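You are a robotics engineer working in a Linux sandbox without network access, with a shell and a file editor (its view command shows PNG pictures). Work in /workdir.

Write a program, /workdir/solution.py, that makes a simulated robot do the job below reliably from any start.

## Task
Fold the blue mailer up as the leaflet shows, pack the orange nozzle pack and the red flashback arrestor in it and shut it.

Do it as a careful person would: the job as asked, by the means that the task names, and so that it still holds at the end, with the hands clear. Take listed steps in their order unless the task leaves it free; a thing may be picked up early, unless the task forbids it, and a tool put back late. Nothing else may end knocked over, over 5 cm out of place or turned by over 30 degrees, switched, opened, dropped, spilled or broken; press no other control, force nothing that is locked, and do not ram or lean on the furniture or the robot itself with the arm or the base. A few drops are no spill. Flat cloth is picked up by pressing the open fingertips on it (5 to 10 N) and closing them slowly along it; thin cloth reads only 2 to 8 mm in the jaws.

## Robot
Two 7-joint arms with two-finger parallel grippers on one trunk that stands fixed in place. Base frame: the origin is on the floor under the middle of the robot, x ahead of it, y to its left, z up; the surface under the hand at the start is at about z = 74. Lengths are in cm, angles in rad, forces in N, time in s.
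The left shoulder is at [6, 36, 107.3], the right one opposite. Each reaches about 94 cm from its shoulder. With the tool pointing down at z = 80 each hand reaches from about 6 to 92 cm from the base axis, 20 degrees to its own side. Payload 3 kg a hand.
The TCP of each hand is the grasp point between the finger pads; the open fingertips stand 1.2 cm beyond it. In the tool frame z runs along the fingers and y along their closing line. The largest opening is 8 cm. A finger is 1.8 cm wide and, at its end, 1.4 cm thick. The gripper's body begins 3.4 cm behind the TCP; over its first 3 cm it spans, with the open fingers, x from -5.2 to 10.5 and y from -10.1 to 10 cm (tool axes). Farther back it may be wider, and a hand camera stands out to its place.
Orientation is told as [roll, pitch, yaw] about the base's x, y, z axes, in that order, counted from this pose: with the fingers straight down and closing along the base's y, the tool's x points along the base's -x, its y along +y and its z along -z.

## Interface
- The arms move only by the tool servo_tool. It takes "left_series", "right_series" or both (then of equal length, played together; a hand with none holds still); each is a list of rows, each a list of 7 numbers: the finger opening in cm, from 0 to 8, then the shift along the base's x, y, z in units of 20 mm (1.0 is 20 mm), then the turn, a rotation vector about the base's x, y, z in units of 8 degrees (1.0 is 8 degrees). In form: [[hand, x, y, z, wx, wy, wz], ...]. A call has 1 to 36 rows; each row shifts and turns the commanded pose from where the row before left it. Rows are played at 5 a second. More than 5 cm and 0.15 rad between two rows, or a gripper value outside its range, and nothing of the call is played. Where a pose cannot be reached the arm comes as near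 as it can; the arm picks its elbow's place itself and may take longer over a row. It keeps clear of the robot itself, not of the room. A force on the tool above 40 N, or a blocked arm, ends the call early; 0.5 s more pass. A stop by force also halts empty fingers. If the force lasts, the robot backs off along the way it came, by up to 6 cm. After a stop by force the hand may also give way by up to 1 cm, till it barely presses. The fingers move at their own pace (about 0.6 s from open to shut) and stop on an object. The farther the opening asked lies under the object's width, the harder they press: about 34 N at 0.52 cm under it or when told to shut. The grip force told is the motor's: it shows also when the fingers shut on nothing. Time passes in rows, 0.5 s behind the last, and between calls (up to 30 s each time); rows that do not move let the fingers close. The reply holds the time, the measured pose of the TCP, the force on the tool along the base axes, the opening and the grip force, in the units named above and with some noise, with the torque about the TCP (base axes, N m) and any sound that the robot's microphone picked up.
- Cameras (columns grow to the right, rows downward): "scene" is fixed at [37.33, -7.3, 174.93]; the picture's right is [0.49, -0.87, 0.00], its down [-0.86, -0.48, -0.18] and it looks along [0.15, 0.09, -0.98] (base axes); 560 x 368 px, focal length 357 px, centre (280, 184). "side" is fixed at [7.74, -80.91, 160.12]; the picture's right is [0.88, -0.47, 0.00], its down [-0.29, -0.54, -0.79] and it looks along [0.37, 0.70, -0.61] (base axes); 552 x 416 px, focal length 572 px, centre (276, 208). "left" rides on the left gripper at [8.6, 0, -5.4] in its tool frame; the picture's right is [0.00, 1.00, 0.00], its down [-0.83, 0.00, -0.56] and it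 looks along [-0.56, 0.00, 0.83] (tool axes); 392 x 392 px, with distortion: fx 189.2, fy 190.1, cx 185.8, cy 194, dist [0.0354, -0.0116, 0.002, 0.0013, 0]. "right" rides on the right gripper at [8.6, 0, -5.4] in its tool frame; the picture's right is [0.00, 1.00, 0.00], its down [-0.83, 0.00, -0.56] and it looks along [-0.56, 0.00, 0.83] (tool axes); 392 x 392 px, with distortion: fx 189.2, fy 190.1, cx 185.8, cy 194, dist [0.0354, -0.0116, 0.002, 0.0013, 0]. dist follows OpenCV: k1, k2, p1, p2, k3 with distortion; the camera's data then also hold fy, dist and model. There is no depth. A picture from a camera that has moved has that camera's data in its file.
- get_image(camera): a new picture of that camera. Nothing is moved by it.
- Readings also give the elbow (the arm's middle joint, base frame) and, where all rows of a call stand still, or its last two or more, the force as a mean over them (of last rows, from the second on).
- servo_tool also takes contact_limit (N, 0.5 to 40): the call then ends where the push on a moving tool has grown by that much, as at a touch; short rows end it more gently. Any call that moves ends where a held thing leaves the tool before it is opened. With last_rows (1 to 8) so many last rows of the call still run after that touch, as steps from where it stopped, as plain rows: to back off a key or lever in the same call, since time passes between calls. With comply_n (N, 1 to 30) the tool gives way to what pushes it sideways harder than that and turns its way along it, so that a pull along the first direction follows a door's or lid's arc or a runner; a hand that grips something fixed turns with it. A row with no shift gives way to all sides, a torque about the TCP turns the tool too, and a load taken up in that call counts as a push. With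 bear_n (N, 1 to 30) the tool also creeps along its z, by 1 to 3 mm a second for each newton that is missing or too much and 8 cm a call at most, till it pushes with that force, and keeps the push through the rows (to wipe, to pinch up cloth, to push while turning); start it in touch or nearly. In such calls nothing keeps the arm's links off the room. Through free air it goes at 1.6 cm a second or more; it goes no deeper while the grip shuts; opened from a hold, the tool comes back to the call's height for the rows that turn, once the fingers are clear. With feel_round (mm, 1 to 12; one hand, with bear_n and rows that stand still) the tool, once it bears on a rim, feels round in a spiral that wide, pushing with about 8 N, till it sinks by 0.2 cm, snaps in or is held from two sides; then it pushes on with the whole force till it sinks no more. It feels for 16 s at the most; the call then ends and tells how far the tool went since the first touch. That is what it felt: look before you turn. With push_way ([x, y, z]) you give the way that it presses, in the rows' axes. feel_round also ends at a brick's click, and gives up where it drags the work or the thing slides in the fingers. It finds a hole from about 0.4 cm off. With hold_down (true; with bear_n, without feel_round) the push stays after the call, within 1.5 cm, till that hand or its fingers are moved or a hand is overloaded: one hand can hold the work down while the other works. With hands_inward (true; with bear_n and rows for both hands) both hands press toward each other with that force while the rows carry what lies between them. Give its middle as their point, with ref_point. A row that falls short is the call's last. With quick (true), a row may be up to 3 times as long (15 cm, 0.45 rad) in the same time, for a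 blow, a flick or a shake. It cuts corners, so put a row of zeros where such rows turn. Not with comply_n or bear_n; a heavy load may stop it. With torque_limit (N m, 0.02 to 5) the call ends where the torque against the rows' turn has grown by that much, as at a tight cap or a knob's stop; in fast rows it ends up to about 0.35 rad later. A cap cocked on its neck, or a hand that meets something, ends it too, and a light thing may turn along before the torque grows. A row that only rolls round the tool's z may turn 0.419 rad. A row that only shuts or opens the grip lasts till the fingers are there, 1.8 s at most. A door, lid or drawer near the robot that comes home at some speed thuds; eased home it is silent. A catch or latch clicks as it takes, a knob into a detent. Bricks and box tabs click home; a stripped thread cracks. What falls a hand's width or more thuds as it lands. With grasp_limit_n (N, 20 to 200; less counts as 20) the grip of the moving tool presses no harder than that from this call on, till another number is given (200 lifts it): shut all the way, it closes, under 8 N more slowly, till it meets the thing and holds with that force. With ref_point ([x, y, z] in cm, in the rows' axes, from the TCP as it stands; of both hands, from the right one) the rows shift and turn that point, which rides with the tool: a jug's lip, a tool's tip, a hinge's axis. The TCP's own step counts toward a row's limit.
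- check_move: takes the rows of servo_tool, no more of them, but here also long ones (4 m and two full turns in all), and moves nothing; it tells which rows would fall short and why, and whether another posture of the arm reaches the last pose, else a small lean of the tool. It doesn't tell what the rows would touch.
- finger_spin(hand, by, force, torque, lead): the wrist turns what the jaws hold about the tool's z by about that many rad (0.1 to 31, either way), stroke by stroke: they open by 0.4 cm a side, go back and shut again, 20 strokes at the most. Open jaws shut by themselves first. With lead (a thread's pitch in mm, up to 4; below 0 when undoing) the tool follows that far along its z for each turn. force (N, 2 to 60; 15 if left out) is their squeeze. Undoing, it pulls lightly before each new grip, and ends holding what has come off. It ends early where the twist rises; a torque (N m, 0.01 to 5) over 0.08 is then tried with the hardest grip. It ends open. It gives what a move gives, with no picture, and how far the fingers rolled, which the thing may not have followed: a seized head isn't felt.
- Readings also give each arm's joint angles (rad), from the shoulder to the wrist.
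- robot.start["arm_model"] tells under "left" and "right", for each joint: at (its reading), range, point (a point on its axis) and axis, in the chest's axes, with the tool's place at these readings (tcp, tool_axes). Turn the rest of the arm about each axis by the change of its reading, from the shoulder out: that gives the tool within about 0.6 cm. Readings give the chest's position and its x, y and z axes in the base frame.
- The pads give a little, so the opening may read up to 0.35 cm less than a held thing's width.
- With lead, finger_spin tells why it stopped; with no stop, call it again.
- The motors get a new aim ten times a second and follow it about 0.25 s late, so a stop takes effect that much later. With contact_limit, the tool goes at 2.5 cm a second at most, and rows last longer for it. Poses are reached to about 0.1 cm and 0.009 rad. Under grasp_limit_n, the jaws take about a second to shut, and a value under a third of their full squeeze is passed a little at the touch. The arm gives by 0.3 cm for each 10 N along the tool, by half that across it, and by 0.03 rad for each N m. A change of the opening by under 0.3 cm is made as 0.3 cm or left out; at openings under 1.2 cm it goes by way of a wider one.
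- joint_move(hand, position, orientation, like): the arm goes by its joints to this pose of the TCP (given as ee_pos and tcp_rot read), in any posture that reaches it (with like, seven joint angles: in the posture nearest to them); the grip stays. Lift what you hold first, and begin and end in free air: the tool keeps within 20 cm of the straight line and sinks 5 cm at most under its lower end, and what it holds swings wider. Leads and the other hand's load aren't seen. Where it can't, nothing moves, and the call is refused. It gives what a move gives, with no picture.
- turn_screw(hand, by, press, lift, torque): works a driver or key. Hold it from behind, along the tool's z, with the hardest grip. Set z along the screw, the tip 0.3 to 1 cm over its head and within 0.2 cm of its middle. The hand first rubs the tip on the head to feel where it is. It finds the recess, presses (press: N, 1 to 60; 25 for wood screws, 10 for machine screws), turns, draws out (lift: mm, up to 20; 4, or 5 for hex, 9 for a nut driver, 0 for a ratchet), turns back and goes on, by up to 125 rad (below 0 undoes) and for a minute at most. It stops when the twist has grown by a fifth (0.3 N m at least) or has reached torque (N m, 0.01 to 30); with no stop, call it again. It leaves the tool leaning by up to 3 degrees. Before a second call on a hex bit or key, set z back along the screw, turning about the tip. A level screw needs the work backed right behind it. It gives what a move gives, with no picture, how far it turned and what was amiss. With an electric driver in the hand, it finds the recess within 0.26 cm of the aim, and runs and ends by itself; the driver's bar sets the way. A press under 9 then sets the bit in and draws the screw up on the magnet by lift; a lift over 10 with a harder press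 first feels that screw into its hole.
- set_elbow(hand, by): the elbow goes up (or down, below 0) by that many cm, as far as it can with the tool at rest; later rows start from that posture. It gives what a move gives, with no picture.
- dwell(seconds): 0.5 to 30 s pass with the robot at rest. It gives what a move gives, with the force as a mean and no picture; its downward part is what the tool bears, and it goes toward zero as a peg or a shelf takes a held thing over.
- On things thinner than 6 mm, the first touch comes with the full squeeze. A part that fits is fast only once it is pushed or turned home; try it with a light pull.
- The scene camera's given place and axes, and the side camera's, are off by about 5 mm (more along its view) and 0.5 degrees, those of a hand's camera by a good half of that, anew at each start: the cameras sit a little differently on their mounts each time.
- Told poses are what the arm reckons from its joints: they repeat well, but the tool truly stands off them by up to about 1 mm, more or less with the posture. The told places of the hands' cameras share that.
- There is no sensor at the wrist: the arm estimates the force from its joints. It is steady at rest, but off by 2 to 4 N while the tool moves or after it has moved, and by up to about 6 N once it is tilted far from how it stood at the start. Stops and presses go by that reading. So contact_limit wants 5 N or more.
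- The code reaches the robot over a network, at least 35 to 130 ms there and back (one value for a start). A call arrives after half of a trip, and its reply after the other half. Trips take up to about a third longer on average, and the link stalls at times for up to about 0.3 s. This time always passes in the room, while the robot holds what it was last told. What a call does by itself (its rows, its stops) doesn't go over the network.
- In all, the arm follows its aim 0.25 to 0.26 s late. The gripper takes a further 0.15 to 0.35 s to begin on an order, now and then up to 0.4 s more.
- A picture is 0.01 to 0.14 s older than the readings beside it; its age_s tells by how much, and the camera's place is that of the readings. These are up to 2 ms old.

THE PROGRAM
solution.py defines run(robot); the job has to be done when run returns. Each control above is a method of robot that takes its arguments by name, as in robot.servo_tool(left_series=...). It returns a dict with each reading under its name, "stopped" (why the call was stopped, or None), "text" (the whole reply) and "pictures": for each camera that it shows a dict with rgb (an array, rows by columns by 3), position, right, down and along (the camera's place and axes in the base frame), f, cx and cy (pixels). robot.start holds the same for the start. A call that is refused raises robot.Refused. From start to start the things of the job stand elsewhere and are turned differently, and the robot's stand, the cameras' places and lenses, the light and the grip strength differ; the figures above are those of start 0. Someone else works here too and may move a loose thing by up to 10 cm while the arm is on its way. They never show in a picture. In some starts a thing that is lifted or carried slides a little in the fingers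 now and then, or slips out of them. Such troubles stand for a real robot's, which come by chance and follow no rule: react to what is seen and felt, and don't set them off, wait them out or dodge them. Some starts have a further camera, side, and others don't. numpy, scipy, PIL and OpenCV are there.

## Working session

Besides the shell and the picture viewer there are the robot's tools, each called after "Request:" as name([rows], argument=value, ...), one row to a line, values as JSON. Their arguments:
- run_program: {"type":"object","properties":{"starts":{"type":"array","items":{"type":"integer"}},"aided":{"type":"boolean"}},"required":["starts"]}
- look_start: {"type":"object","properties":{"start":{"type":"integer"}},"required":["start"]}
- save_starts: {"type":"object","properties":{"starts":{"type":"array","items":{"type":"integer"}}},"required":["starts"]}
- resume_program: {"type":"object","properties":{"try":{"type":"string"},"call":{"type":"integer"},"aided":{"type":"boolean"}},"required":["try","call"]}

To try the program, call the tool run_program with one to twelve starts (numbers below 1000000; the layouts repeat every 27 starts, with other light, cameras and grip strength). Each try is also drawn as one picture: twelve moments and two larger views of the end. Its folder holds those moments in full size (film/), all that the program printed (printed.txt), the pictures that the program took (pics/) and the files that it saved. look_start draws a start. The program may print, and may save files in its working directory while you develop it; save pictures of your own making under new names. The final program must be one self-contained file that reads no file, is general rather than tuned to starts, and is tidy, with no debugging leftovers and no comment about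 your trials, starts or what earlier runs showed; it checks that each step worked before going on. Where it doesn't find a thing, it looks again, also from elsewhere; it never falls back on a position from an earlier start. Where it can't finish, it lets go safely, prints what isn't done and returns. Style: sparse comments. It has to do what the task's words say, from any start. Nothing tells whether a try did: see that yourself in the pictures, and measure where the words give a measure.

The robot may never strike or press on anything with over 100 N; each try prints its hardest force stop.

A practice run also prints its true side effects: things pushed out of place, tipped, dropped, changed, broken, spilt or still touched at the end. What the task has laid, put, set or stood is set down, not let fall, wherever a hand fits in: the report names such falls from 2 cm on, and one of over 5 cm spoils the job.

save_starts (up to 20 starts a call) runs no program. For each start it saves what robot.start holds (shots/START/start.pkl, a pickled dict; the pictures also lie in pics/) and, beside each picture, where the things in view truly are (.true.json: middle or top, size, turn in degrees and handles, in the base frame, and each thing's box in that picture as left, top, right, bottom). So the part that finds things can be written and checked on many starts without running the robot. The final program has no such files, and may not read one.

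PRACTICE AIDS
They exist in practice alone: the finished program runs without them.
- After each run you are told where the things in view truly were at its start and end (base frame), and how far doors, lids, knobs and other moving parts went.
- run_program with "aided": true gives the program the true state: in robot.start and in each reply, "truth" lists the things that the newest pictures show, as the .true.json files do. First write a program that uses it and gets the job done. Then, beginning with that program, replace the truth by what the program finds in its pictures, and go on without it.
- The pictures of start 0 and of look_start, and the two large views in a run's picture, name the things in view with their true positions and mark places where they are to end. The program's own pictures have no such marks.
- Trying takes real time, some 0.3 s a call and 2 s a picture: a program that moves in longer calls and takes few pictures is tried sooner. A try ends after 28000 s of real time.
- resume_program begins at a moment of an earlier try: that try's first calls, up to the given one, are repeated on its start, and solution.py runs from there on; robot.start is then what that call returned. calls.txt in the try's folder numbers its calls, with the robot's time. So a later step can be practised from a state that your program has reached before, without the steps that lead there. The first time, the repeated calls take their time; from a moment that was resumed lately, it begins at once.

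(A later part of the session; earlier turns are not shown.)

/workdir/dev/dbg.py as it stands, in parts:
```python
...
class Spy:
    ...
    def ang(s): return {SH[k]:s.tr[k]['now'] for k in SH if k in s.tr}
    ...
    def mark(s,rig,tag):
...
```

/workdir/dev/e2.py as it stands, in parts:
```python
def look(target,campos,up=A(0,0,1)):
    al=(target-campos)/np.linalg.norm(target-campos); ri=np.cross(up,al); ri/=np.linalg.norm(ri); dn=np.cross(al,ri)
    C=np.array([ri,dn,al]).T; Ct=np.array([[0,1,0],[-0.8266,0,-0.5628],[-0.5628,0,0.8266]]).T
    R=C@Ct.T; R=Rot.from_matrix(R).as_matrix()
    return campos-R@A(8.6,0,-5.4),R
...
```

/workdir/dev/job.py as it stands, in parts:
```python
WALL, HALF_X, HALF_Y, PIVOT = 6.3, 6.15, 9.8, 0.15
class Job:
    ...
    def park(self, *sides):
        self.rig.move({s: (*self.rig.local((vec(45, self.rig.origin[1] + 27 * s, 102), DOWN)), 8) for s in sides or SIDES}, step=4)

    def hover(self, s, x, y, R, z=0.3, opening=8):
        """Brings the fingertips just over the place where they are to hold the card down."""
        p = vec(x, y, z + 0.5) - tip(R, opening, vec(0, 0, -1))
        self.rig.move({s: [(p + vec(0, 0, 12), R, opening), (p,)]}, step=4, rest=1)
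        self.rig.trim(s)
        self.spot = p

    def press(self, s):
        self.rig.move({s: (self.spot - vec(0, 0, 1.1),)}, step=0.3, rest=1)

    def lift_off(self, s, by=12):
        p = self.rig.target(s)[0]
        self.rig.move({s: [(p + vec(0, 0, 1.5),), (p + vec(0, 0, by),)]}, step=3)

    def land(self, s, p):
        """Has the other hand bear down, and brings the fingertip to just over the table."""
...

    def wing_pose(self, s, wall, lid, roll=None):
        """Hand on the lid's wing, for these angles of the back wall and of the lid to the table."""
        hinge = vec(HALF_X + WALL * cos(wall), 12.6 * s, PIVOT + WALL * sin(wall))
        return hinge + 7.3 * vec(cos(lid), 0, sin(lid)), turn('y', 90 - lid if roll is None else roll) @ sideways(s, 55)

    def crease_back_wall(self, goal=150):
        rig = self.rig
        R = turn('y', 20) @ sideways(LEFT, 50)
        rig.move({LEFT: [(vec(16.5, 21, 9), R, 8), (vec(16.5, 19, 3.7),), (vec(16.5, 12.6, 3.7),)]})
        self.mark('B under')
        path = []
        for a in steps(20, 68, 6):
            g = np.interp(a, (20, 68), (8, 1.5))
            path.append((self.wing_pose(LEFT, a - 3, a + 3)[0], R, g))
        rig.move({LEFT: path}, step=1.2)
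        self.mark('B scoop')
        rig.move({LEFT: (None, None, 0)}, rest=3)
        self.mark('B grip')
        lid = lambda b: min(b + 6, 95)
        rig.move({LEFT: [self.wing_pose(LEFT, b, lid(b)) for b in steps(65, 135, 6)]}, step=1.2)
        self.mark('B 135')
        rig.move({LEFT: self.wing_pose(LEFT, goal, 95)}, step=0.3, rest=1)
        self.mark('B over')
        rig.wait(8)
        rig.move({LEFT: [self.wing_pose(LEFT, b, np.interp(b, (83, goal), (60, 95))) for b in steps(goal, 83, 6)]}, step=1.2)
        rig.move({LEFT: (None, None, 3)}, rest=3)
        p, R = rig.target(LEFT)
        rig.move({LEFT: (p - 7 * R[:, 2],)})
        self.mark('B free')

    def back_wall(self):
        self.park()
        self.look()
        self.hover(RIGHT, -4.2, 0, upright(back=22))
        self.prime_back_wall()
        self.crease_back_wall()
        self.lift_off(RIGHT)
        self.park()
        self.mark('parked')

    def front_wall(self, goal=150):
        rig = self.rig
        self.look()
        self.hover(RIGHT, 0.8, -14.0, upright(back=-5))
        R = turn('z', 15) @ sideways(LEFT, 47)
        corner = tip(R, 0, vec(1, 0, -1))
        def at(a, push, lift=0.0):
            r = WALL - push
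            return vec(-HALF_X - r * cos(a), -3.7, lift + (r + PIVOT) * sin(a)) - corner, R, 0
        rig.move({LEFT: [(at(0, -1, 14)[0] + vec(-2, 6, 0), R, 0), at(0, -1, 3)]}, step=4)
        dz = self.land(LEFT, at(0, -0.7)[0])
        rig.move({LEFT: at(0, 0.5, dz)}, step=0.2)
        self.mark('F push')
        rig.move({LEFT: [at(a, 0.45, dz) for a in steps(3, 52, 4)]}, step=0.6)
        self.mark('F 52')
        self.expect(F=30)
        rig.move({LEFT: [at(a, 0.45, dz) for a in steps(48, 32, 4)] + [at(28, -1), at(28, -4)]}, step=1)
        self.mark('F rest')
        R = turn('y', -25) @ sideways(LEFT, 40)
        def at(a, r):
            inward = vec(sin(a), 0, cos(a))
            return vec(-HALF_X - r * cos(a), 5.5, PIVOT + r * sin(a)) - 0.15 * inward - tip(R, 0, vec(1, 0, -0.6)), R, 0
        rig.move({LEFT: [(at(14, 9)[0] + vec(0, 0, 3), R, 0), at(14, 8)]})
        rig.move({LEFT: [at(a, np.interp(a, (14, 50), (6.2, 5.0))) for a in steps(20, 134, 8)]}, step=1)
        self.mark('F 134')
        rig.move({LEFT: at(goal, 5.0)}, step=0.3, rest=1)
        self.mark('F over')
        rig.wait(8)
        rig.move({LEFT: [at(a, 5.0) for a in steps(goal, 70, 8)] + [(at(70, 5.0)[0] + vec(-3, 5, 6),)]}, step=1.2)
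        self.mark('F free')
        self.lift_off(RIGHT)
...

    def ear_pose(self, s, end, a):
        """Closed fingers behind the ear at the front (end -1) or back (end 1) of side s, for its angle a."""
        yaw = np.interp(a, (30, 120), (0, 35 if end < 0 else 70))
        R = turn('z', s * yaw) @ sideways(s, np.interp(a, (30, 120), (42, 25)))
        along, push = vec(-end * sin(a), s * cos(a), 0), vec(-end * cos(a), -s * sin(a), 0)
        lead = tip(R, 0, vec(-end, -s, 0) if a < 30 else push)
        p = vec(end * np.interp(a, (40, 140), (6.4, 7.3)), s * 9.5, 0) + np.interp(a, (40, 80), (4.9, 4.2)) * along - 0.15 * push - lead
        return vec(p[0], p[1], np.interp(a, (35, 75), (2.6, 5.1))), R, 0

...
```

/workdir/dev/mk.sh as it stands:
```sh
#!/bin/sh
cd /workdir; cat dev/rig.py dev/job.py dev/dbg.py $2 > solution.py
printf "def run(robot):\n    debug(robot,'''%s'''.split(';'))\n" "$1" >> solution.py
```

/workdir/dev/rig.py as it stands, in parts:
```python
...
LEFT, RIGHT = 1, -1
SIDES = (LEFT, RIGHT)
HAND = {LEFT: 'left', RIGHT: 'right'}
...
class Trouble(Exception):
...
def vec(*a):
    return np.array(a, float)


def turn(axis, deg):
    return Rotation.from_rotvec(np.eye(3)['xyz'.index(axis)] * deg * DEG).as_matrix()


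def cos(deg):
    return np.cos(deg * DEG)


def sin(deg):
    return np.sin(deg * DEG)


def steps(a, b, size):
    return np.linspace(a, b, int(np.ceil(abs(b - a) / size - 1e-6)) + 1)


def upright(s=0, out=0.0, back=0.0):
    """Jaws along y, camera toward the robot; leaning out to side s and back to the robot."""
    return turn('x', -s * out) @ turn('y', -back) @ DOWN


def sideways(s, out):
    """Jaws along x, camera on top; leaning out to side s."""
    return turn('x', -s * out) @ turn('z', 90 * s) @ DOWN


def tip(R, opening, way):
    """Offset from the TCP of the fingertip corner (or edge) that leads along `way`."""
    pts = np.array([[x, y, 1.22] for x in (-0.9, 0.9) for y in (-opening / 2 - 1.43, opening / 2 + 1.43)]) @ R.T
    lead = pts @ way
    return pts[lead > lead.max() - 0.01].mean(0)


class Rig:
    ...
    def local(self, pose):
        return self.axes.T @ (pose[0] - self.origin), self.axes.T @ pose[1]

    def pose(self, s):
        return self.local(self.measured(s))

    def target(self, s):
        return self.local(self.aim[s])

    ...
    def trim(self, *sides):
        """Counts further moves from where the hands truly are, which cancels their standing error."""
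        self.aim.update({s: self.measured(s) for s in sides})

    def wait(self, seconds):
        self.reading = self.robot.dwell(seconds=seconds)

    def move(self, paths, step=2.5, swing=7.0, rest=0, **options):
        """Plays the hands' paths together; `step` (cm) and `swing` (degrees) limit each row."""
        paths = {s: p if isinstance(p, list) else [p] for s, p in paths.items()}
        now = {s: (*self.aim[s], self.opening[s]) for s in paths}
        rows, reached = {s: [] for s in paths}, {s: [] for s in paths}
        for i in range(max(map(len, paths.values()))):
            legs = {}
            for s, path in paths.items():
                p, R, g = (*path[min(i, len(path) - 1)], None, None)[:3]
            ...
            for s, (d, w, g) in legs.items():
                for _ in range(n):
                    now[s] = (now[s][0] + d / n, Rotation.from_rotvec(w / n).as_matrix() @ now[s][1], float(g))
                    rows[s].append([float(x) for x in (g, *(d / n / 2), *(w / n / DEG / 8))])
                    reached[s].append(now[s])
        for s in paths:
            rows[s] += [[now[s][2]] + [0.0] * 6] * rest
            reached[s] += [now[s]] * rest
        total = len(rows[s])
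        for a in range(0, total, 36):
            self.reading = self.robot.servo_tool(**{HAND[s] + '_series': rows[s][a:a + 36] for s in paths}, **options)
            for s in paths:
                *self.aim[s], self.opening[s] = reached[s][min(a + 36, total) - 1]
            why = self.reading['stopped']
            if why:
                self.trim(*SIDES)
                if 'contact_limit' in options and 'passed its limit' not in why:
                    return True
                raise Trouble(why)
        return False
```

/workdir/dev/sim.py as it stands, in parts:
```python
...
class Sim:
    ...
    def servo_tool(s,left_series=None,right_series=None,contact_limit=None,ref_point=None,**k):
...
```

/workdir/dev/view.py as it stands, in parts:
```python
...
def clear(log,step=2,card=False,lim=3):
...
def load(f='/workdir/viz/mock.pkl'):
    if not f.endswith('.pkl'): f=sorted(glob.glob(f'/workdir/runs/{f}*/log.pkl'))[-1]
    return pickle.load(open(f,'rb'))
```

View /workdir/viz/a.png

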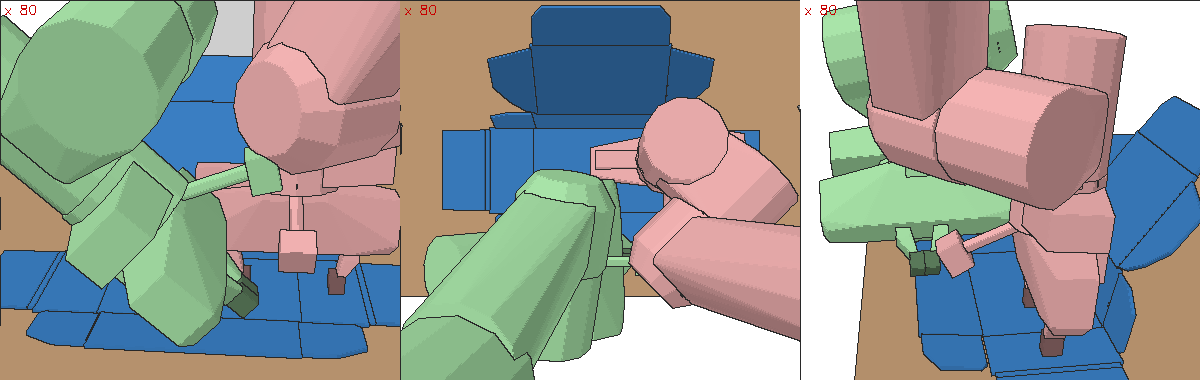

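```bash
cd /workdir; cat > dev/x1.py <<'EOF'
def x1(self):
    rig = self.rig; spy=rig.robot
    self.look()
    self.hover(RIGHT, -0.8, -7.8, upright(back=-17))
    R = upright(LEFT, 20)
    corner = tip(R, 0, vec(1, 0, -1))
    def at(a, push, lift=0.0):
        r = WALL - push
        return vec(-HALF_X - r * cos(a), -2.8, lift + (r + PIVOT) * sin(a)) - corner, R, 0
    rig.move({LEFT: [(at(0, -1, 14)[0] + vec(-4, 6, 0), R, 0), at(0, -1, 3)]}, step=4)
    dz = self.land(LEFT, at(0, -0.7)[0])
    def show(t):
        p,Rm=rig.pose(LEFT); v=p+Rm@R.T@corner
        print(t,'v',v,np.round(rig.reading['left_wrist_force']),'hold',rig.pose(RIGHT)[0]-rig.target(RIGHT)[0],'F',round(spy.ang()['F'],1),np.array(spy.tr['blue mailer']['centre'][:2]),spy.tr['blue mailer']['yaw'])
    for push in (0.1,0.3,0.45):
        rig.move({LEFT: at(0, push, dz)}, step=0.1,rest=2); show('push%.1f'%push)
    for a in (1,3,8,16,24,32,40,50):
        rig.move({LEFT: at(a, 0.45, dz)}, step=0.5,rest=0); show('a%d'%a)
    self.mark('x')
Job.x1=x1
EOF
X=x1 dev/mm 0 x1 back_wall | cut -c1-150| tail -9; X=x1 dev/mm 7 'x1' | grep clr; sh dev/mk.sh x1 dev/x1.py
```

```text
a24 v [-11.85  -2.78   2.53] [-8.  0.  1.] hold [ 0.07 -0.    0.59] F 21.8 [47.54  7.99] -89.9
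a32 v [-11.46  -2.79   3.3 ] [-8.  0.  2.] hold [ 0.07 -0.    0.59] F 29.2 [47.55  7.99] -89.9
a40 v [-10.95  -2.79   3.97] [-5.  0.  2.] hold [ 0.1  -0.    0.59] F 18.6 [47.56  7.99] -90.0
a50 v [-10.35  -2.77   4.58] [-11.   1.  -3.] hold [ 0.19 -0.01  0.61] F 18.0 [47.57  7.99] -90.0
[17] x le-0.47,0.03,-0.10 re0.19,-0.01,0.61 F=18 @47.6,8.0,0.0 y0 || l.body|r.cam=14 l.tip+|F=9 r.tip+|floor=10 r.tip-|rO=9
== done x1 calls 17
  clr height 0.25 l.l5w|r.l5f=-3.7 l.l5w|r.l5w=-3.5 J|l4=0.0
  clr height 0.09 l.l5w|r.l5w=-3.8
  clr x l.l5w|r.l5w=-4.3 l.l5w|r.l5f=-4.2
  clr height 0.25 l.l5w|r.l5f=0.0
  clr height 0.09 l.l5w|r.l5f=0.0
  clr x l.l5w|r.l5f=-1.4
```

```bash
cd /workdir; X=x1 dev/mm 0 x1 back_wall >/dev/null; python3 -c "
import sys; sys.path.insert(0,'dev')
from view import *
l=load(); show(l,[len(l)-1],eyes=((-80,-5,25),(0.1,0,110),(-10,-90,25)),cols=3,f=600,size=(400,380),skip=('zoneL','zoneR','plate','up'),at=(-6,0,16))"; cat dev/kin.py
```

```text
import numpy as np, pickle
from scipy.spatial.transform import Rotation as Rot
ST=pickle.load(open('/workdir/shots/0/start.pkl','rb')); AM=ST['arm_model']; CH=np.array([0,0,107.3])
def rod(a,t):
    K=np.array([[0,-a[2],a[1]],[a[2],0,-a[0]],[-a[1],a[0],0]]); return np.eye(3)+np.sin(t)*K+(1-np.cos(t))*K@K
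M={h:{k:np.array(v,float) for k,v in AM[h].items()} for h in AM}
for h in M: M[h]['axis']/=np.linalg.norm(M[h]['axis'],axis=1)[:,None]
def fk(h,q):
    m=M[h]; R=np.eye(3); t=np.zeros(3); P=[];Ax=[];T=[]
    for i in range(7):
        p=R@m['point'][i]+t; a=R@m['axis'][i]; P.append(p+CH); Ax.append(a)
        Ri=rod(a,q[i]-m['at'][i]); R=Ri@R; t=Ri@(t-p)+p; T.append((R,t+CH))
    return R@m['tcp']+t+CH, R@m['tool_axes'].T, np.array(P), np.array(Ax), T
def ik(h,p,R,q0,it=60,pull=0.0):
    q=np.array(q0,float); lo,hi=M[h]['range'].T; mid=(lo+hi)/2
    for _ in range(it):
        pc,Rc,P,Ax,_T=fk(h,q)
        e=np.r_[(p-pc)/30,Rot.from_matrix(R@Rc.T).as_rotvec()]
        if np.linalg.norm(e)<3e-4: break
        J=np.vstack([np.cross(Ax,pc-P).T/30,Ax.T])
        w=np.clip(np.minimum(q-lo,hi-q)/0.4,0.03,1); 
        dq=w*(J.T@np.linalg.solve((J*w)@J.T+1e-4*np.eye(6),e))
        n=np.abs(dq).max(); q=np.clip(q+dq*min(1,0.3/n),lo,hi)
    pc,Rc,P,Ax,_T=fk(h,q)
    return q,np.linalg.norm(p-pc)+30*np.linalg.norm(Rot.from_matrix(R@Rc.T).as_rotvec())
```

View /workdir/viz/a.png

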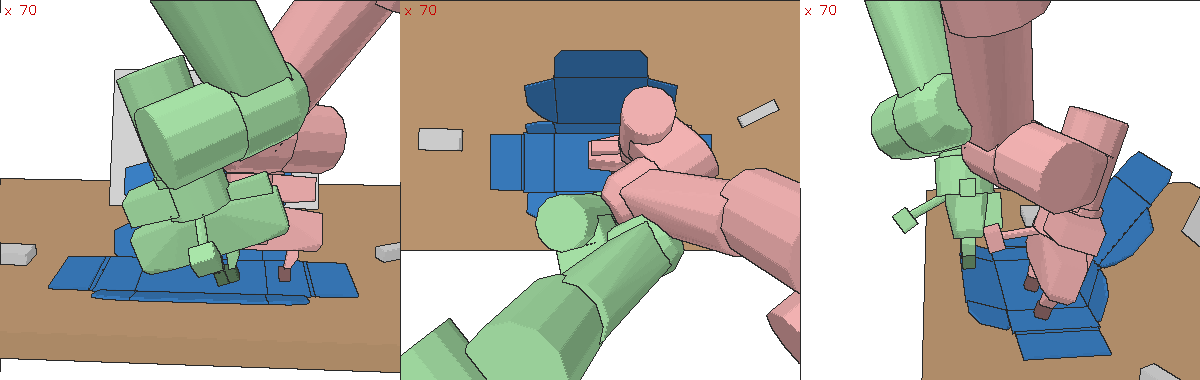

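```bash
cd /workdir; python3 - <<'EOF'
s=open('dev/job.py').read()
a=s.index("    def wing_pose"); b=s.index("    def crease_back_wall")
s=s[:a]+'''    def wing_pose(self, s, wall, lid, tilt=0.0):
        """Hand on the lid's wing, for these angles of the back wall to the floor, and of lid and floor to the table."""
        along = lambda a: vec(cos(a), 0, sin(a))
        p = vec(-HALF_X, 12.6 * s, PIVOT) + 2 * HALF_X * along(tilt) + WALL * along(wall + tilt) + 7.3 * along(lid)
        return p, turn('y', 90 - lid) @ sideways(s, 55)

'''+s[b:]
s=s.replace('''for b in steps(goal, 83, 6)]}, step=1.2)
        rig.move({LEFT: (None, None, 3)}, rest=3)
''','''for b in steps(goal, 83, 6)]}, step=1.2)
        self.mark('B back')

    def prime_front_wall(self):
        """Holds the front wall flat and tilts the floor up by the lid, which sets the crease between them."""
        rig = self.rig
        self.lift_off(RIGHT, 2)
        self.hover(RIGHT, -8.6, -2, upright(back=22), above=1.5)
        self.press(RIGHT)
        self.mark('F held')
        at = lambda a: self.wing_pose(LEFT, 83, min(60 + a, 100), a)
        rig.move({LEFT: [at(a) for a in steps(0, 62, 5)]}, step=1.5, rest=3)
        self.mark('F tilt')
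        rig.move({LEFT: [at(a) for a in steps(62, 0, 5)]}, step=1.5)
        self.mark('F down')
        self.lift_off(RIGHT)
        rig.move({LEFT: (None, None, 3)}, rest=3)
''')
s=s.replace("z=0.3, opening=8):","z=0.3, opening=8, above=12):").replace("(p + vec(0, 0, 12), R, opening), (p,)]}, step=4","(p + vec(0, 0, above), R, opening), (p,)]}, step=4")
s=s.replace('''        self.crease_back_wall()
        self.lift_off(RIGHT)
''','''        self.crease_back_wall()
        self.prime_front_wall()
''')
a=s.index("        R = turn('z', 15) @ sideways(LEFT, 47)"); b=s.index("        R = turn('y', -25) @ sideways(LEFT, 40)")
s=s[:a]+"        self.press(RIGHT)\n"+s[b:]
s=s.replace("rig.move({LEFT: [(at(14, 9)[0] + vec(0, 0, 3), R, 0), at(14, 8)]})","rig.move({LEFT: [(at(14, 9)[0] + vec(-2, 6, 12), R, 0), (at(14, 9)[0] + vec(0, 0, 3), R, 0), at(14, 8)]}, step=3)")
open('dev/job.py','w').write(s)
EOF
dev/mm 0 'back_wall;front_wall' | cut -c1-220; sh dev/mk.sh 'back_wall;front_wall;ears(1);ears(-1)'
```

```text
[6] height 0.25 re0.00,-0.00,0.59  @47.5,8.0,0.0 y0 || r.tip+|floor=9 r.tip-|floor=9
[7] height 0.09  || r.tip+|floor=9 r.tip-|floor=9
[8] B push le0.46,0.10,0.02  || l.tip+|lW=11 r.tip+|floor=9 r.tip-|floor=9
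[9] B 56 B=20 Lid=12 @47.4,8.0,0.0 y0 || l.tip+|lW=11 r.tip+|floor=9 r.tip-|floor=9
[10] B rest B=14 Lid=8 || r.tip+|floor=9 r.tip-|floor=9
[11] B under  || r.tip+|floor=9 r.tip-|floor=9
[12] B scoop B=53 Lid=21 lW=4 || l.tip-|lW=1.6 r.tip+|floor=9 r.tip-|floor=9
[13] B grip le0.23,0.05,0.12 B=63 Lid=8 lW=0 || l.tip+|lW=19 l.tip-|lW=25 r.tip+|floor=9 r.tip-|floor=9
[14] B 135 le0.06,0.04,0.25 B=131 Lid=-36 lBe=-2 rBe=-2 || floor|lBe=8 floor|rBe=8 l.tip+|lW=22 l.tip-|lW=25 lO|lBe=5 r.tip+|floor=9 r.tip-|floor=9 rO|rBe=5
[15] B over le0.10,0.04,0.53 B=140 Lid=-43 lBe=-10 lW=2 rBe=-10 || floor|lBe=87 floor|rBe=87 l.tip+|lW=20 l.tip-|lW=26 lO|lBe=13 r.tip+|floor=9 r.tip-|floor=9 rO|rBe=13
[17] B back le-0.05,0.02,-0.13 B=79 Lid=-20 lBe=-0 lW=-0 rBe=-0 @47.4,8.0,0.1 y0 t1 || floor|lBe=63 floor|rBe=63 l.tip+|lW=21 l.tip-|lW=26 lO|lBe=12 r.tip+|floor=11 r.tip-|floor=11 rO|rBe=12
[20] F held B=83 Lid=-24 @47.8,8.2,0.1 y-0 t1 || l.tip+|lW=23 l.tip-|lW=22 r.tip+|F=9 r.tip-|F=9
[21] F tilt F=64 B=79 Lid=-42 @44.3,8.2,5.5 y-0 t64 || l.tip+|lW=24 l.tip-|lW=24 r.tip+|F=9 r.tip-|F=9
[22] F down F=2 B=82 Lid=-24 @47.8,8.3,0.2 y-0 t2 || l.tip+|lW=25 l.tip-|lW=25 r.tip+|F=9 r.tip-|F=9
[25] B free F=30 B=77 @47.7,8.4,0.0 y-0 || l.tip+|lW=23 l.tip-|lW=24 r.tip+|F=2.7 r.tip-|F=2.4
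[26] parked F=30 B=77 Lid=-25 || 
== done back_wall calls 26
[30] F 134 le-0.11,0.00,0.14 re0.01,-0.00,0.58 F=131 lFe=-2 rFe=-2 @47.8,8.4,0.0 y-0 || REACH|left=14 floor|lFe=6 floor|rFe=6 l.tip-|F=5 lO|lFe=4 r.tip+|floor=5 r.tip+|rO=4 r.tip-|rI=8 rO|rFe=4
[31] F over le-0.38,0.00,0.47 F=142 lFe=-11 rFe=-11 || floor|lFe=90 floor|rFe=90 l.tip-|F=17 lO|lFe=13 r.tip+|floor=5 r.tip+|rO=4 r.tip-|rI=8 rO|rFe=13
[33] F free F=82 lFe=-1 rFe=-1 || floor|lFe=87 floor|rFe=87 l.tip-|F=16 lO|lFe=11 r.tip+|floor=6 r.tip+|rO=4 r.tip-|rI=8 rO|rFe=11
[35] parked F=82 B=77 Lid=-25 || 
== done front_wall calls 35
  clr B over r.l6b|T=1.0
  clr B back r.l6b|T=1.0
  clr F tilt r.l6b|rW=-2.0
  clr F down r.l6b|rW=-2.0
  clr parked J|l4=0.0
  clr F 134 J|l4=0.0
```

```bash
cd /workdir; python3 - <<'EOF'
s=open('dev/job.py').read()
a=s.index("    def front_wall"); b=s.index("    def ear_pose")
s=s[:a]+'''    def front_wall(self, goal=150):
        rig = self.rig
        self.look()
        self.hover(LEFT, 0.8, 14.0, upright(back=-5))
        self.press(LEFT)
        R = turn('y', -25) @ sideways(RIGHT, 40)
        def at(a, r):
            inward = vec(sin(a), 0, cos(a))
            return vec(-HALF_X - r * cos(a), -5.5, PIVOT + r * sin(a)) - 0.15 * inward - tip(R, 0, vec(1, 0, -0.6)), R, 0
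        rig.move({RIGHT: [(at(14, 9)[0] + vec(2, 0, 11), R, 0), (at(14, 9)[0] + vec(0, 0, 3),), at(14, 8)]}, step=3)
        rig.move({RIGHT: [at(a, np.interp(a, (14, 50), (6.2, 5.0))) for a in steps(20, 134, 8)]}, step=1)
        self.mark('F 134')
        rig.move({RIGHT: at(goal, 5.0)}, step=0.3, rest=1)
        self.mark('F over')
        rig.wait(8)
        rig.move({RIGHT: [at(a, 5.0) for a in steps(goal, 70, 8)] + [(at(70, 5.0)[0] + vec(-2, -3, 6),)]}, step=1.2)
        self.mark('F free')
        self.lift_off(LEFT)
        self.park()
        self.mark('parked')

'''+s[b:]
s=s.replace("min(60 + a, 100)","min(60 + a, 85)").replace("steps(0, 62, 5)","steps(0, 54, 5)").replace("steps(62, 0, 5)","steps(54, 0, 5)")
open('dev/job.py','w').write(s)
EOF
dev/mm 0 'back_wall;front_wall' | cut -c1-120 | tail -15; sh dev/mk.sh 'back_wall;front_wall;ears(1);ears(-1)'
```

```text
[17] B back le-0.05,0.02,-0.13 B=79 Lid=-20 lBe=-0 lW=-0 rBe=-0 @47.4,8.0,0.1 y0 t1 || floor|lBe=63 floor|rBe=63 l.tip+|
[20] F held B=83 Lid=-24 @47.8,8.2,0.1 y-0 t1 || l.tip+|lW=23 l.tip-|lW=22 r.tip+|F=9 r.tip-|F=9
[21] F tilt le0.10,0.02,0.02 F=56 B=79 Lid=-49 @45.1,8.2,5.1 y-0 t56 || l.tip+|lW=23 l.tip-|lW=24 r.tip+|F=9 r.tip-|F=9
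[22] F down F=2 B=82 Lid=-24 @47.8,8.2,0.2 y-0 t2 || l.tip+|lW=24 l.tip-|lW=24 r.tip+|F=9 r.tip-|F=9
[25] B free F=27 B=76 Lid=-28 @47.9,8.5,0.0 y-0 || l.tip+|lW=24 l.tip-|lW=24 r.tip+|F=2.7 r.tip-|F=2.4
[26] parked F=27 B=77 Lid=-28 || 
== done back_wall calls 26
[30] F 134 le0.01,0.00,0.58 re-0.11,0.00,0.14 F=131 lFe=-2 rFe=-2 @48.0,8.5,0.0 y0 || floor|lFe=6 floor|rFe=6 l.tip+|lI=
[31] F over re-0.38,-0.00,0.47 F=142 lFe=-11 rFe=-11 || floor|lFe=89 floor|rFe=89 l.tip+|lI=8 l.tip-|floor=5 l.tip-|lO=4
[33] F free F=82 lFe=-1 rFe=-1 || floor|lFe=87 floor|rFe=87 l.tip+|lI=8 l.tip-|floor=6 l.tip-|lO=4 lO|lFe=11 r.tip+|F=16
[35] parked F=82 B=77 Lid=-28 || 
== done front_wall calls 35
  clr B over r.l6b|T=1.0
  clr B back r.l6b|T=1.0
  clr F 134 J|r5=0.0
```

Request:
run_program(starts=[0], aided=true)

```text
start 0: the program ran to its end; ended at 27 s after 11 calls; force stops 1, the hardest at 40 N; side effects: mailer is still touched; picture: runs/027_start0/film.png
truly, at the start (base frame, cm): blue mailer middle [47.5, 8.0, 74.1], turned -90.0 degrees; orange nozzle pack middle [52.2, 41.3, 74.9], turned 89.0 degrees; blue mailer inside top [47.9, 8.0, 74.3], turned -90.0 degrees; red flashback arrestor middle [57.6, -24.7, 75.0], turned -64.0 degrees; blue mailer left inner wall middle [47.5, 27.9, 74.1], turned to 0.0 degrees (shut 90.0, open 0.0); blue mailer left wall top middle [47.5, 24.5, 74.1], turned to 0.0 degrees (shut 90.0, open 0.0); blue mailer right wall top middle [47.5, -8.5, 74.1], turned to 0.0 degrees (shut 90.0, open 0.0); blue mailer right outer wall middle [47.5, -5.0, 74.1], turned to 0.0 degrees (shut 90.0, open 0.0); blue mailer right inner wall middle [47.5, -11.9, 74.1], turned to 0.0 degrees (shut 90.0, open 0.0); blue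 mailer left outer wall middle [47.5, 21.0, 74.1], turned to 0.0 degrees (shut 90.0, open 0.0); blue mailer left front ear middle [38.3, 20.3, 74.1], turned to -0.0 degrees (shut 90.0, open 0.0); blue mailer right back ear middle [56.7, -4.2, 74.1], turned to 0.0 degrees (shut 90.0, open 0.0); blue mailer right front ear middle [38.3, -4.2, 74.1], turned to -0.0 degrees (shut 90.0, open 0.0); blue mailer left back ear middle [56.7, 20.3, 74.1], turned to 0.0 degrees (shut 90.0, open 0.0); blue mailer back wall middle [56.8, 8.0, 74.1], turned to -0.0 degrees (shut 90.0, open 0.0); blue mailer front wall middle [38.2, 8.0, 74.1], turned to 0.0 degrees (shut 90.0, open 0.0)
truly, at the end (base frame, cm): blue mailer middle [47.4, 8.0, 74.1], turned -90.0 degrees; orange nozzle pack middle [52.2, 41.3, 74.9], turned 89.0 degrees; blue mailer inside top [47.8, 8.0, 74.3], turned -90.0 degrees; red flashback arrestor middle [57.6, -24.7, 75.0], turned -64.0 degrees; blue mailer left lid wing middle [65.6, 19.1, 77.0], turned to 1.4 degrees (shut 90.0, open 0.0); blue mailer front wall middle [38.1, 8.1, 74.2], turned to 0.1 degrees (shut 90.0, open 0.0); blue mailer left back ear middle [56.5, 20.3, 74.8], turned to 0.0 degrees (shut 90.0, open 0.0); blue mailer back wall middle [56.6, 8.0, 74.9], turned to 13.4 degrees (shut 90.0, open 0.0); blue mailer right front ear middle [38.2, -4.2, 74.2], turned to 0.0 degrees (shut 90.0, open 0.0); blue mailer right outer wall middle [47.4, -5.0, 74.1], turned to 0.0 degrees (shut 90.0, open 0.0); blue mailer left front ear middle [38.3, 20.3, 74.2], turned to 0.0 degrees (shut 90.0, open 0.0); blue mailer left outer wall middle [47.4, 21.0, 74.1], turned to 0.0 degrees (shut 90.0, open 0.0); blue mailer lid middle [65.5, 8.0, 76.9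], turned to -1.1 degrees (shut 90.0, open 0.0); blue mailer right wall top middle [47.4, -8.4, 74.2], turned to -0.0 degrees (shut 90.0, open 0.0); blue mailer left wall top middle [47.4, 24.5, 74.2], turned to -0.0 degrees (shut 90.0, open 0.0); blue mailer right back ear middle [56.5, -4.2, 74.8], turned to -0.0 degrees (shut 90.0, open 0.0)
truly, parts that move: blue mailer left inner wall turns from 90 (shut) to 0 (open) degrees: 0 at the start, 0 to 0 on the way, 0 at the end; blue mailer left wall top turns from 90 (shut) to 0 (open) degrees: 0 at the start, 0 to 0 on the way, -0 at the end; blue mailer right wall top turns from 90 (shut) to 0 (open) degrees: 0 at the start, 0 to 0 on the way, -0 at the end; blue mailer right outer wall turns from 90 (shut) to 0 (open) degrees: 0 at the start, 0 to 0 on the way, 0 at the end; blue mailer right inner wall turns from 90 (shut) to 0 (open) degrees: 0 at the start, 0 to 0 on the way, -0 at the end; blue mailer left outer wall turns from 90 (shut) to 0 (open) degrees: 0 at the start, 0 to 0 on the way, 0 at the end; blue mailer left front ear turns from 90 (shut) to 0 (open) degrees: -0 at the start, -0 to -0 on the way, 0 at the end; blue mailer right back ear turns from 90 (shut) to 0 (open) degrees: 0 at the start, 0 to 0 on the way, -0 at the end
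[6] height 0.24 re-0.01,-0.01,0.58  @47.5,8.0,-0.1 y0
[7] height 0.06 
[8] B push le0.25,0.26,0.13 re-0.09,0.01,0.58  @47.4,8.1,-0.1 y1
[9] B 56 le0.17,0.19,0.11 B=45 Lid=14 lW=8
[10] B rest B=10 lW=1
  NOTE stopped in row 11 (right hand): the force on the tool passed its limit at 40 N (the readings are from after th
[11] TROUBLE B=13 Lid=-1 @47.4,8.0,-0.1 y0
TROUBLE stopped in row 11 (right hand): the force on the tool passed its limit at 40 N (the readings are from after the stop); the commanded pose is now the m
```

View /workdir/runs/027_start0/film.png

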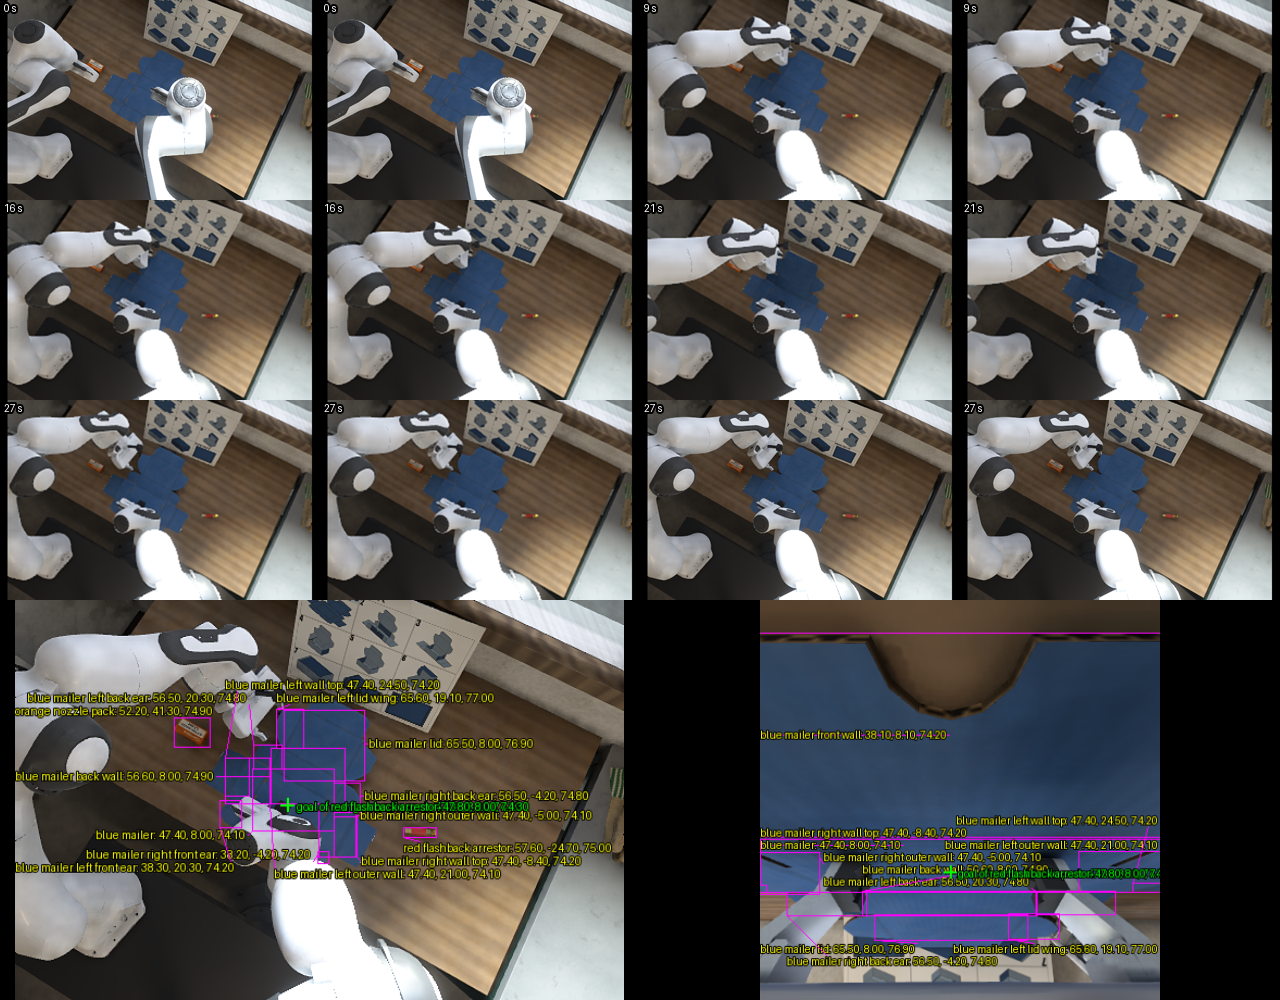

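```bash
cd /workdir; python3 -c "
import sys; sys.path.insert(0,'dev')
from view import *
l=load('027')
for e in l[-4:]: print(e['tag'],e['t'],e['pose']['right'][0],e['pose']['left'][0],e['q']['right'],e['q']['left'])
clear(l,1,card=True,lim=6)
"; grep -l "passed its limit" runs/*/printed.txt; grep -h "passed its limit" runs/*/printed.txt | cut -c1-100
```

```text
B push 17.6 [43.59  8.01 75.75] [71.61 19.23 75.72] [ 0.796  0.634  0.037  2.098 -1.136  0.326  1.89 ] [0.079 0.822 0.166 1.775 1.143 0.403 1.134]
B 56 21.2 [43.58  8.02 75.74] [64.3  19.16 89.42] [ 0.796  0.634  0.037  2.098 -1.134  0.326  1.888] [0.106 0.358 0.148 2.159 1.11  0.463 1.26 ]
B rest 24.4 [43.59  8.02 75.74] [69.9  27.98 89.49] [ 0.796  0.634  0.037  2.098 -1.134  0.328  1.89 ] [0.009 0.456 0.051 1.988 0.981 0.63  1.255]
TROUBLE 27.3 [43.69  7.96 75.76] [63.97 22.43 77.7 ] [ 0.794  0.634  0.038  2.096 -1.129  0.33   1.89 ] [-0.099  0.805  0.122  1.763  0.901  1.126  1.087]
  clr height 0.24 r.tip+|floor=0.0 r.tip-|floor=0.0
  clr height 0.06 r.tip+|floor=0.0 r.tip-|floor=0.0
  clr B push l.tip+|lW=-0.1 r.tip-|floor=0.0 r.tip+|floor=0.0
  clr B 56 l.tip+|lW=-0.1 r.tip+|floor=0.0 r.tip-|floor=0.0
  clr B rest r.tip+|floor=0.0 r.tip-|floor=0.0
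  clr TROUBLE r.tip+|floor=0.0 r.tip-|floor=0.0 l.tip-|lW=0.1
runs/006_start7/printed.txt
runs/010_start0/printed.txt
runs/011_start0/printed.txt
runs/012_start0/printed.txt
runs/014_start7/printed.txt
runs/015_start7/printed.txt
runs/020_start0/printed.txt
runs/022_start0/printed.txt
runs/024_start0/printed.txt
runs/026_start0/printed.txt
runs/027_start0/printed.txt
  STOP stopped in row 20 (left hand): the force on the tool passed its limit at 40 N (the reading
  STOP stopped in row 6 (left hand): the force on the tool passed its limit at 40 N (the readings
  STOP stopped in row 6 (left hand): the force on the tool passed its limit at 40 N (the readings
  STOP stopped in row 9 (right hand): the force on the tool passed its limit at 40 N (the reading
  STOP stopped in row 19 (left hand): the force on the tool passed its limit at 40 N (the reading
  STOP stopped in row 18 (right hand): the force on the tool passed its limit at 42 N (the readin
  STOP stopped in row 11 (left hand): the force on the tool passed its limit at 40 N (the reading
  STOP stopped in row 14 (right hand): the force on the tool passed its limit at 46 N (the readin
  STOP stopped in row 3 (right hand): the force on the tool passed its limit at 51 N (the reading
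  NOTE ['stopped in row 3 (left hand): the force on the tool passed its limit at 40 N (the readings 
TROUBLE stopped in row 3 (left hand): the force on the tool passed its limit at 40 N (the readings a
  NOTE ['stopped in row 5 (left hand): the force on the tool passed its limit at 40 N (the readings 
TROUBLE stopped in row 5 (left hand): the force on the tool passed its limit at 40 N (the readings a
  NOTE stopped in row 12 (left hand): the force on the tool passed its limit at 40 N (the readings a
TROUBLE stopped in row 12 (left hand): the force on the tool passed its limit at 40 N (the readings 
  NOTE stopped in row 2 (right hand): the force on the tool passed its limit at 40 N (the readings a
TROUBLE stopped in row 2 (right hand): the force on the tool passed its limit at 40 N (the readings 
  NOTE stopped in row 11 (right hand): the force on the tool passed its limit at 40 N (the readings 
TROUBLE stopped in row 11 (right hand): the force on the tool passed its limit at 40 N (the readings
```

```bash
cd /workdir; cat > dev/x1.py <<'EOF'
def x1(self):
    rig = self.rig; spy=rig.robot
    self.look()
    def show(t):
        r=rig.reading
        print(t,'L',np.array(r['left_wrist_force']),'R',np.array(r['right_wrist_force']),np.array(r['right_ft_torque']),np.array(r['right_ee_pos']),r['right_grip_width'],'B',spy.ang()['B'],spy.ang()['lW'])
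    show('start')
    R = turn('y', 20) @ sideways(LEFT, 50)
    rig.move({LEFT: [(vec(16.5, 21, 9), R, 8), (vec(16.5, 19, 3.7),)]}); show('19')
    for y in (17,16,15,14,13,12.6):
        rig.move({LEFT:(vec(16.5,y,3.7),)}); show(y)
    for k in range(3):
        try:
            rig.move({LEFT:[(vec(16.5,y,3.7),) for y in (19,12.6)*5]}); show('fast')
        except Trouble as e:
            print(rig.reading['text']); break
Job.x1=x1
EOF
sh dev/mk.sh x1 dev/x1.py
```

```text
(no output)
```

Request:
resume_program(try="027_start0", call=10, aided=true)

```text
start 0: the program ran to its end; ended at 51 s after 10 calls; force stops 0; side effects: mailer is still touched; picture: runs/028_start0/film.png
truly, at the start (base frame, cm): blue mailer middle [47.5, 8.0, 74.1], turned -90.0 degrees; orange nozzle pack middle [52.2, 41.3, 74.9], turned 89.0 degrees; blue mailer inside top [47.9, 8.0, 74.3], turned -90.0 degrees; red flashback arrestor middle [57.6, -24.7, 75.0], turned -64.0 degrees; blue mailer left inner wall middle [47.5, 27.9, 74.1], turned to 0.0 degrees (shut 90.0, open 0.0); blue mailer left wall top middle [47.5, 24.5, 74.1], turned to 0.0 degrees (shut 90.0, open 0.0); blue mailer right wall top middle [47.5, -8.5, 74.1], turned to 0.0 degrees (shut 90.0, open 0.0); blue mailer right outer wall middle [47.5, -5.0, 74.1], turned to 0.0 degrees (shut 90.0, open 0.0); blue mailer right inner wall middle [47.5, -11.9, 74.1], turned to 0.0 degrees (shut 90.0, open 0.0); blue mailer left outer wall middle [47.5, 21.0, 74.1], turned to 0.0 degrees (shut 90.0, open 0.0); blue mailer left front ear middle [38.3, 20.3, 74.1], turned to -0.0 degrees (shut 90.0, open 0.0); blue mailer right back ear middle [56.7, -4.2, 74.1], turned to 0.0 degrees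 (shut 90.0, open 0.0); blue mailer right front ear middle [38.3, -4.2, 74.1], turned to -0.0 degrees (shut 90.0, open 0.0); blue mailer left back ear middle [56.7, 20.3, 74.1], turned to 0.0 degrees (shut 90.0, open 0.0); blue mailer back wall middle [56.8, 8.0, 74.1], turned to -0.0 degrees (shut 90.0, open 0.0); blue mailer front wall middle [38.2, 8.0, 74.1], turned to 0.0 degrees (shut 90.0, open 0.0)
truly, at the end (base frame, cm): blue mailer middle [47.5, 8.1, 74.1], turned -90.0 degrees; orange nozzle pack middle [52.2, 41.3, 74.9], turned 89.0 degrees; blue mailer inside top [47.9, 8.1, 74.3], turned -90.0 degrees; red flashback arrestor middle [57.6, -24.7, 75.0], turned -64.0 degrees; blue mailer left lid wing middle [65.6, 19.2, 77.0], turned to 1.4 degrees (shut 90.0, open 0.0); blue mailer front wall middle [38.2, 8.1, 74.2], turned to 0.0 degrees (shut 90.0, open 0.0); blue mailer left back ear middle [56.5, 20.4, 74.9], turned to -0.0 degrees (shut 90.0, open 0.0); blue mailer back wall middle [56.7, 8.1, 74.9], turned to 13.4 degrees (shut 90.0, open 0.0); blue mailer lid middle [65.6, 8.2, 76.9], turned to -1.2 degrees (shut 90.0, open 0.0); blue mailer right front ear middle [38.3, -4.2, 74.2], turned to 0.0 degrees (shut 90.0, open 0.0); blue mailer left front ear middle [38.2, 20.3, 74.2], turned to 0.0 degrees (shut 90.0, open 0.0); blue mailer right outer wall middle [47.5, -4.9, 74.2], turned to 0.0 degrees (shut 90.0, open 0.0); blue mailer left outer wall middle [47.4, 21.1, 74.2], turned to 0.0 degrees (shut 90.0, open 0.0); blue mailer tuck flap middle [74.2, 8.2, 78.7], turned to -0.0 degrees (shut 90.0, open 0.0); blue mailer right wall top middle [47.5, -8.4, 74.2], turned to -0.0 degrees (shut 90.0, open 0.0); blue mailer left wall top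 middle [47.4, 24.6, 74.2], turned to -0.0 degrees (shut 90.0, open 0.0)
truly, parts that move: blue mailer left inner wall turns from 90 (shut) to 0 (open) degrees: 0 at the start, 0 to 0 on the way, -0 at the end; blue mailer left wall top turns from 90 (shut) to 0 (open) degrees: 0 at the start, 0 to 0 on the way, -0 at the end; blue mailer right wall top turns from 90 (shut) to 0 (open) degrees: 0 at the start, 0 to 0 on the way, -0 at the end; blue mailer right outer wall turns from 90 (shut) to 0 (open) degrees: 0 at the start, 0 to 0 on the way, 0 at the end; blue mailer right inner wall turns from 90 (shut) to 0 (open) degrees: 0 at the start, 0 to 0 on the way, -0 at the end; blue mailer left outer wall turns from 90 (shut) to 0 (open) degrees: 0 at the start, 0 to 0 on the way, 0 at the end; blue mailer left front ear turns from 90 (shut) to 0 (open) degrees: -0 at the start, -0 to -0 on the way, 0 at the end; blue mailer right back ear turns from 90 (shut) to 0 (open) degrees: 0 at the start, 0 to 0 on the way, 0 at the end
start L [-1.2  0.8  1. ] R [-2.9 -4.9 13.3] [0.04 0.22 0.3 ] [43.61  8.03 75.74] 8.01 B 10.5 1.3
19 L [-1.4  1.8  2.7] R [-2.7 -3.8 13.2] [0.04 0.23 0.33] [43.61  8.03 75.74] 8.01 B 10.5 1.3
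17 L [0.4 1.7 0.9] R [-2.6 -3.4 12.4] [0.   0.22 0.32] [43.62  8.04 75.74] 8.01 B 10.5 1.3
16 L [-1.2  3.9  1.2] R [-2.5 -3.6 12.6] [-0.01  0.22  0.31] [43.62  8.04 75.74] 8.01 B 10.5 1.3
15 L [-1.8  3.7  2.4] R [-2.9 -4.1 13.2] [-0.02  0.23  0.28] [43.62  8.04 75.74] 8.01 B 10.6 1.3
14 L [-1.   4.6 -0.4] R [-2.8 -4.1 12.3] [-0.02  0.21  0.07] [43.64  8.02 75.75] 8.01 B 12.8 1.4
13 L [0.3 2.1 1.3] R [-2.7 -3.8 12.3] [-0.02  0.2   0.07] [43.64  8.03 75.74] 8.01 B 13.2 1.4
12.6 L [-0.1  1.3  0.3] R [-2.6 -3.8 12.3] [-0.02  0.21  0.09] [43.64  8.03 75.74] 8.01 B 13.4 1.4
fast L [-0.7  2.8  1.6] R [-2.1 -2.7 12. ] [-0.05  0.2   0.06] [43.65  8.03 75.75] 8.01 B 13.4 1.4
fast L [-1.9  2.2  0. ] R [-2.1 -2.5 11.6] [-0.07  0.22  0.08] [43.66  8.04 75.74] 8.01 B 13.4 1.4
fast L [0.4 1.5 2. ] R [-1.8 -2.4 11.8] [-0.06  0.2   0.09] [43.66  8.05 75.75] 8.01 B 13.4 1.4
== done x1 calls 10
```

```bash
cd /workdir; python3 - <<'EOF'
s=open('dev/rig.py').read()
s=s.replace("import numpy as np\n","import re\n\nimport numpy as np\n",1)
a=s.index("        total = len(rows[s])")
s=s[:a]+'''        total = len(rows[s])
        for a in range(0, total, 36):
            self.reading = self.robot.servo_tool(**{HAND[s] + '_series': rows[s][a:a + 36] for s in paths}, **options)
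            for s in paths:
                *self.aim[s], self.opening[s] = reached[s][min(a + 36, total) - 1]
            why = self.reading['stopped']
            if not why:
                continue
            still = {s: self.target(s) for s in SIDES if s not in paths}
            self.trim(*SIDES)
            if 'contact_limit' in options and 'passed its limit' not in why:
                return True
            row = re.search(r'row (\\d+)', why)
            if not (tries and row and any(HAND[s] + ' hand' in why for s in still)):
                raise Trouble(why)
            # A jolt on the hand that only holds: it bears down again and the rest is played.
            self.move(still, step=0.3, rest=1, tries=0)
            left_over = {s: [(*self.local(w[:2]), w[2]) for w in reached[s][a + max(int(row[1]) - 2, 0):]] for s in paths}
            return self.move(left_over, step, swing, 0, tries - 1, **options)
        return False

'''
s=s.replace("swing=7.0, rest=0, **options","swing=7.0, rest=0, tries=2, **options")
open('dev/rig.py','w').write(s)
s=open('dev/job.py').read()
s=s.replace('''        rig.move({LEFT: [(vec(16.5, 21, 9), R, 8), (vec(16.5, 19, 3.7),), (vec(16.5, 12.6, 3.7),)]})
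''','''        rig.move({LEFT: [(vec(16.5, 21, 9), R, 8), (vec(16.8, 18, 3.6),)]})
        rig.move({LEFT: (vec(16.8, 14.6, 3.6),)}, step=0.5)
''')
s=s.replace('''            g = np.interp(a, (20, 68), (8, 1.5))
            path.append((self.wing_pose(LEFT, a - 3, a + 3)[0], R, g))
        rig.move({LEFT: path}, step=1.2)''','''            outside = vec(0, np.interp(a, (26, 60), (2, 0)), 0)
            path.append((self.wing_pose(LEFT, a - 3, a + 3)[0] + outside, R, np.interp(a, (20, 68), (8, 1.5))))
        rig.move({LEFT: path}, step=0.8)''')
open('dev/job.py','w').write(s)
EOF
dev/mm 0 'back_wall' | cut -c1-150 | sed -n 5,9p; sh dev/mk.sh 'back_wall;front_wall;ears(1);ears(-1)'
```

```text
[10] B rest B=14 Lid=8 || r.tip+|floor=9 r.tip-|floor=9
[12] B under  || r.tip+|floor=9 r.tip-|floor=9
[13] B scoop B=53 Lid=21 lW=4 || l.tip-|lW=1.5 r.tip+|floor=9 r.tip-|floor=9
[14] B grip le0.23,0.05,0.12 B=63 Lid=8 lW=0 || l.tip+|lW=19 l.tip-|lW=25 r.tip+|floor=9 r.tip-|floor=9
[15] B 135 le0.06,0.05,0.25 B=132 Lid=-36 lBe=-2 rBe=-2 || floor|lBe=8 floor|rBe=8 l.tip+|lW=23 l.tip-|lW=25 lO|lBe=5 r.tip+|floor=9 r.tip-|floor=9 rO
```

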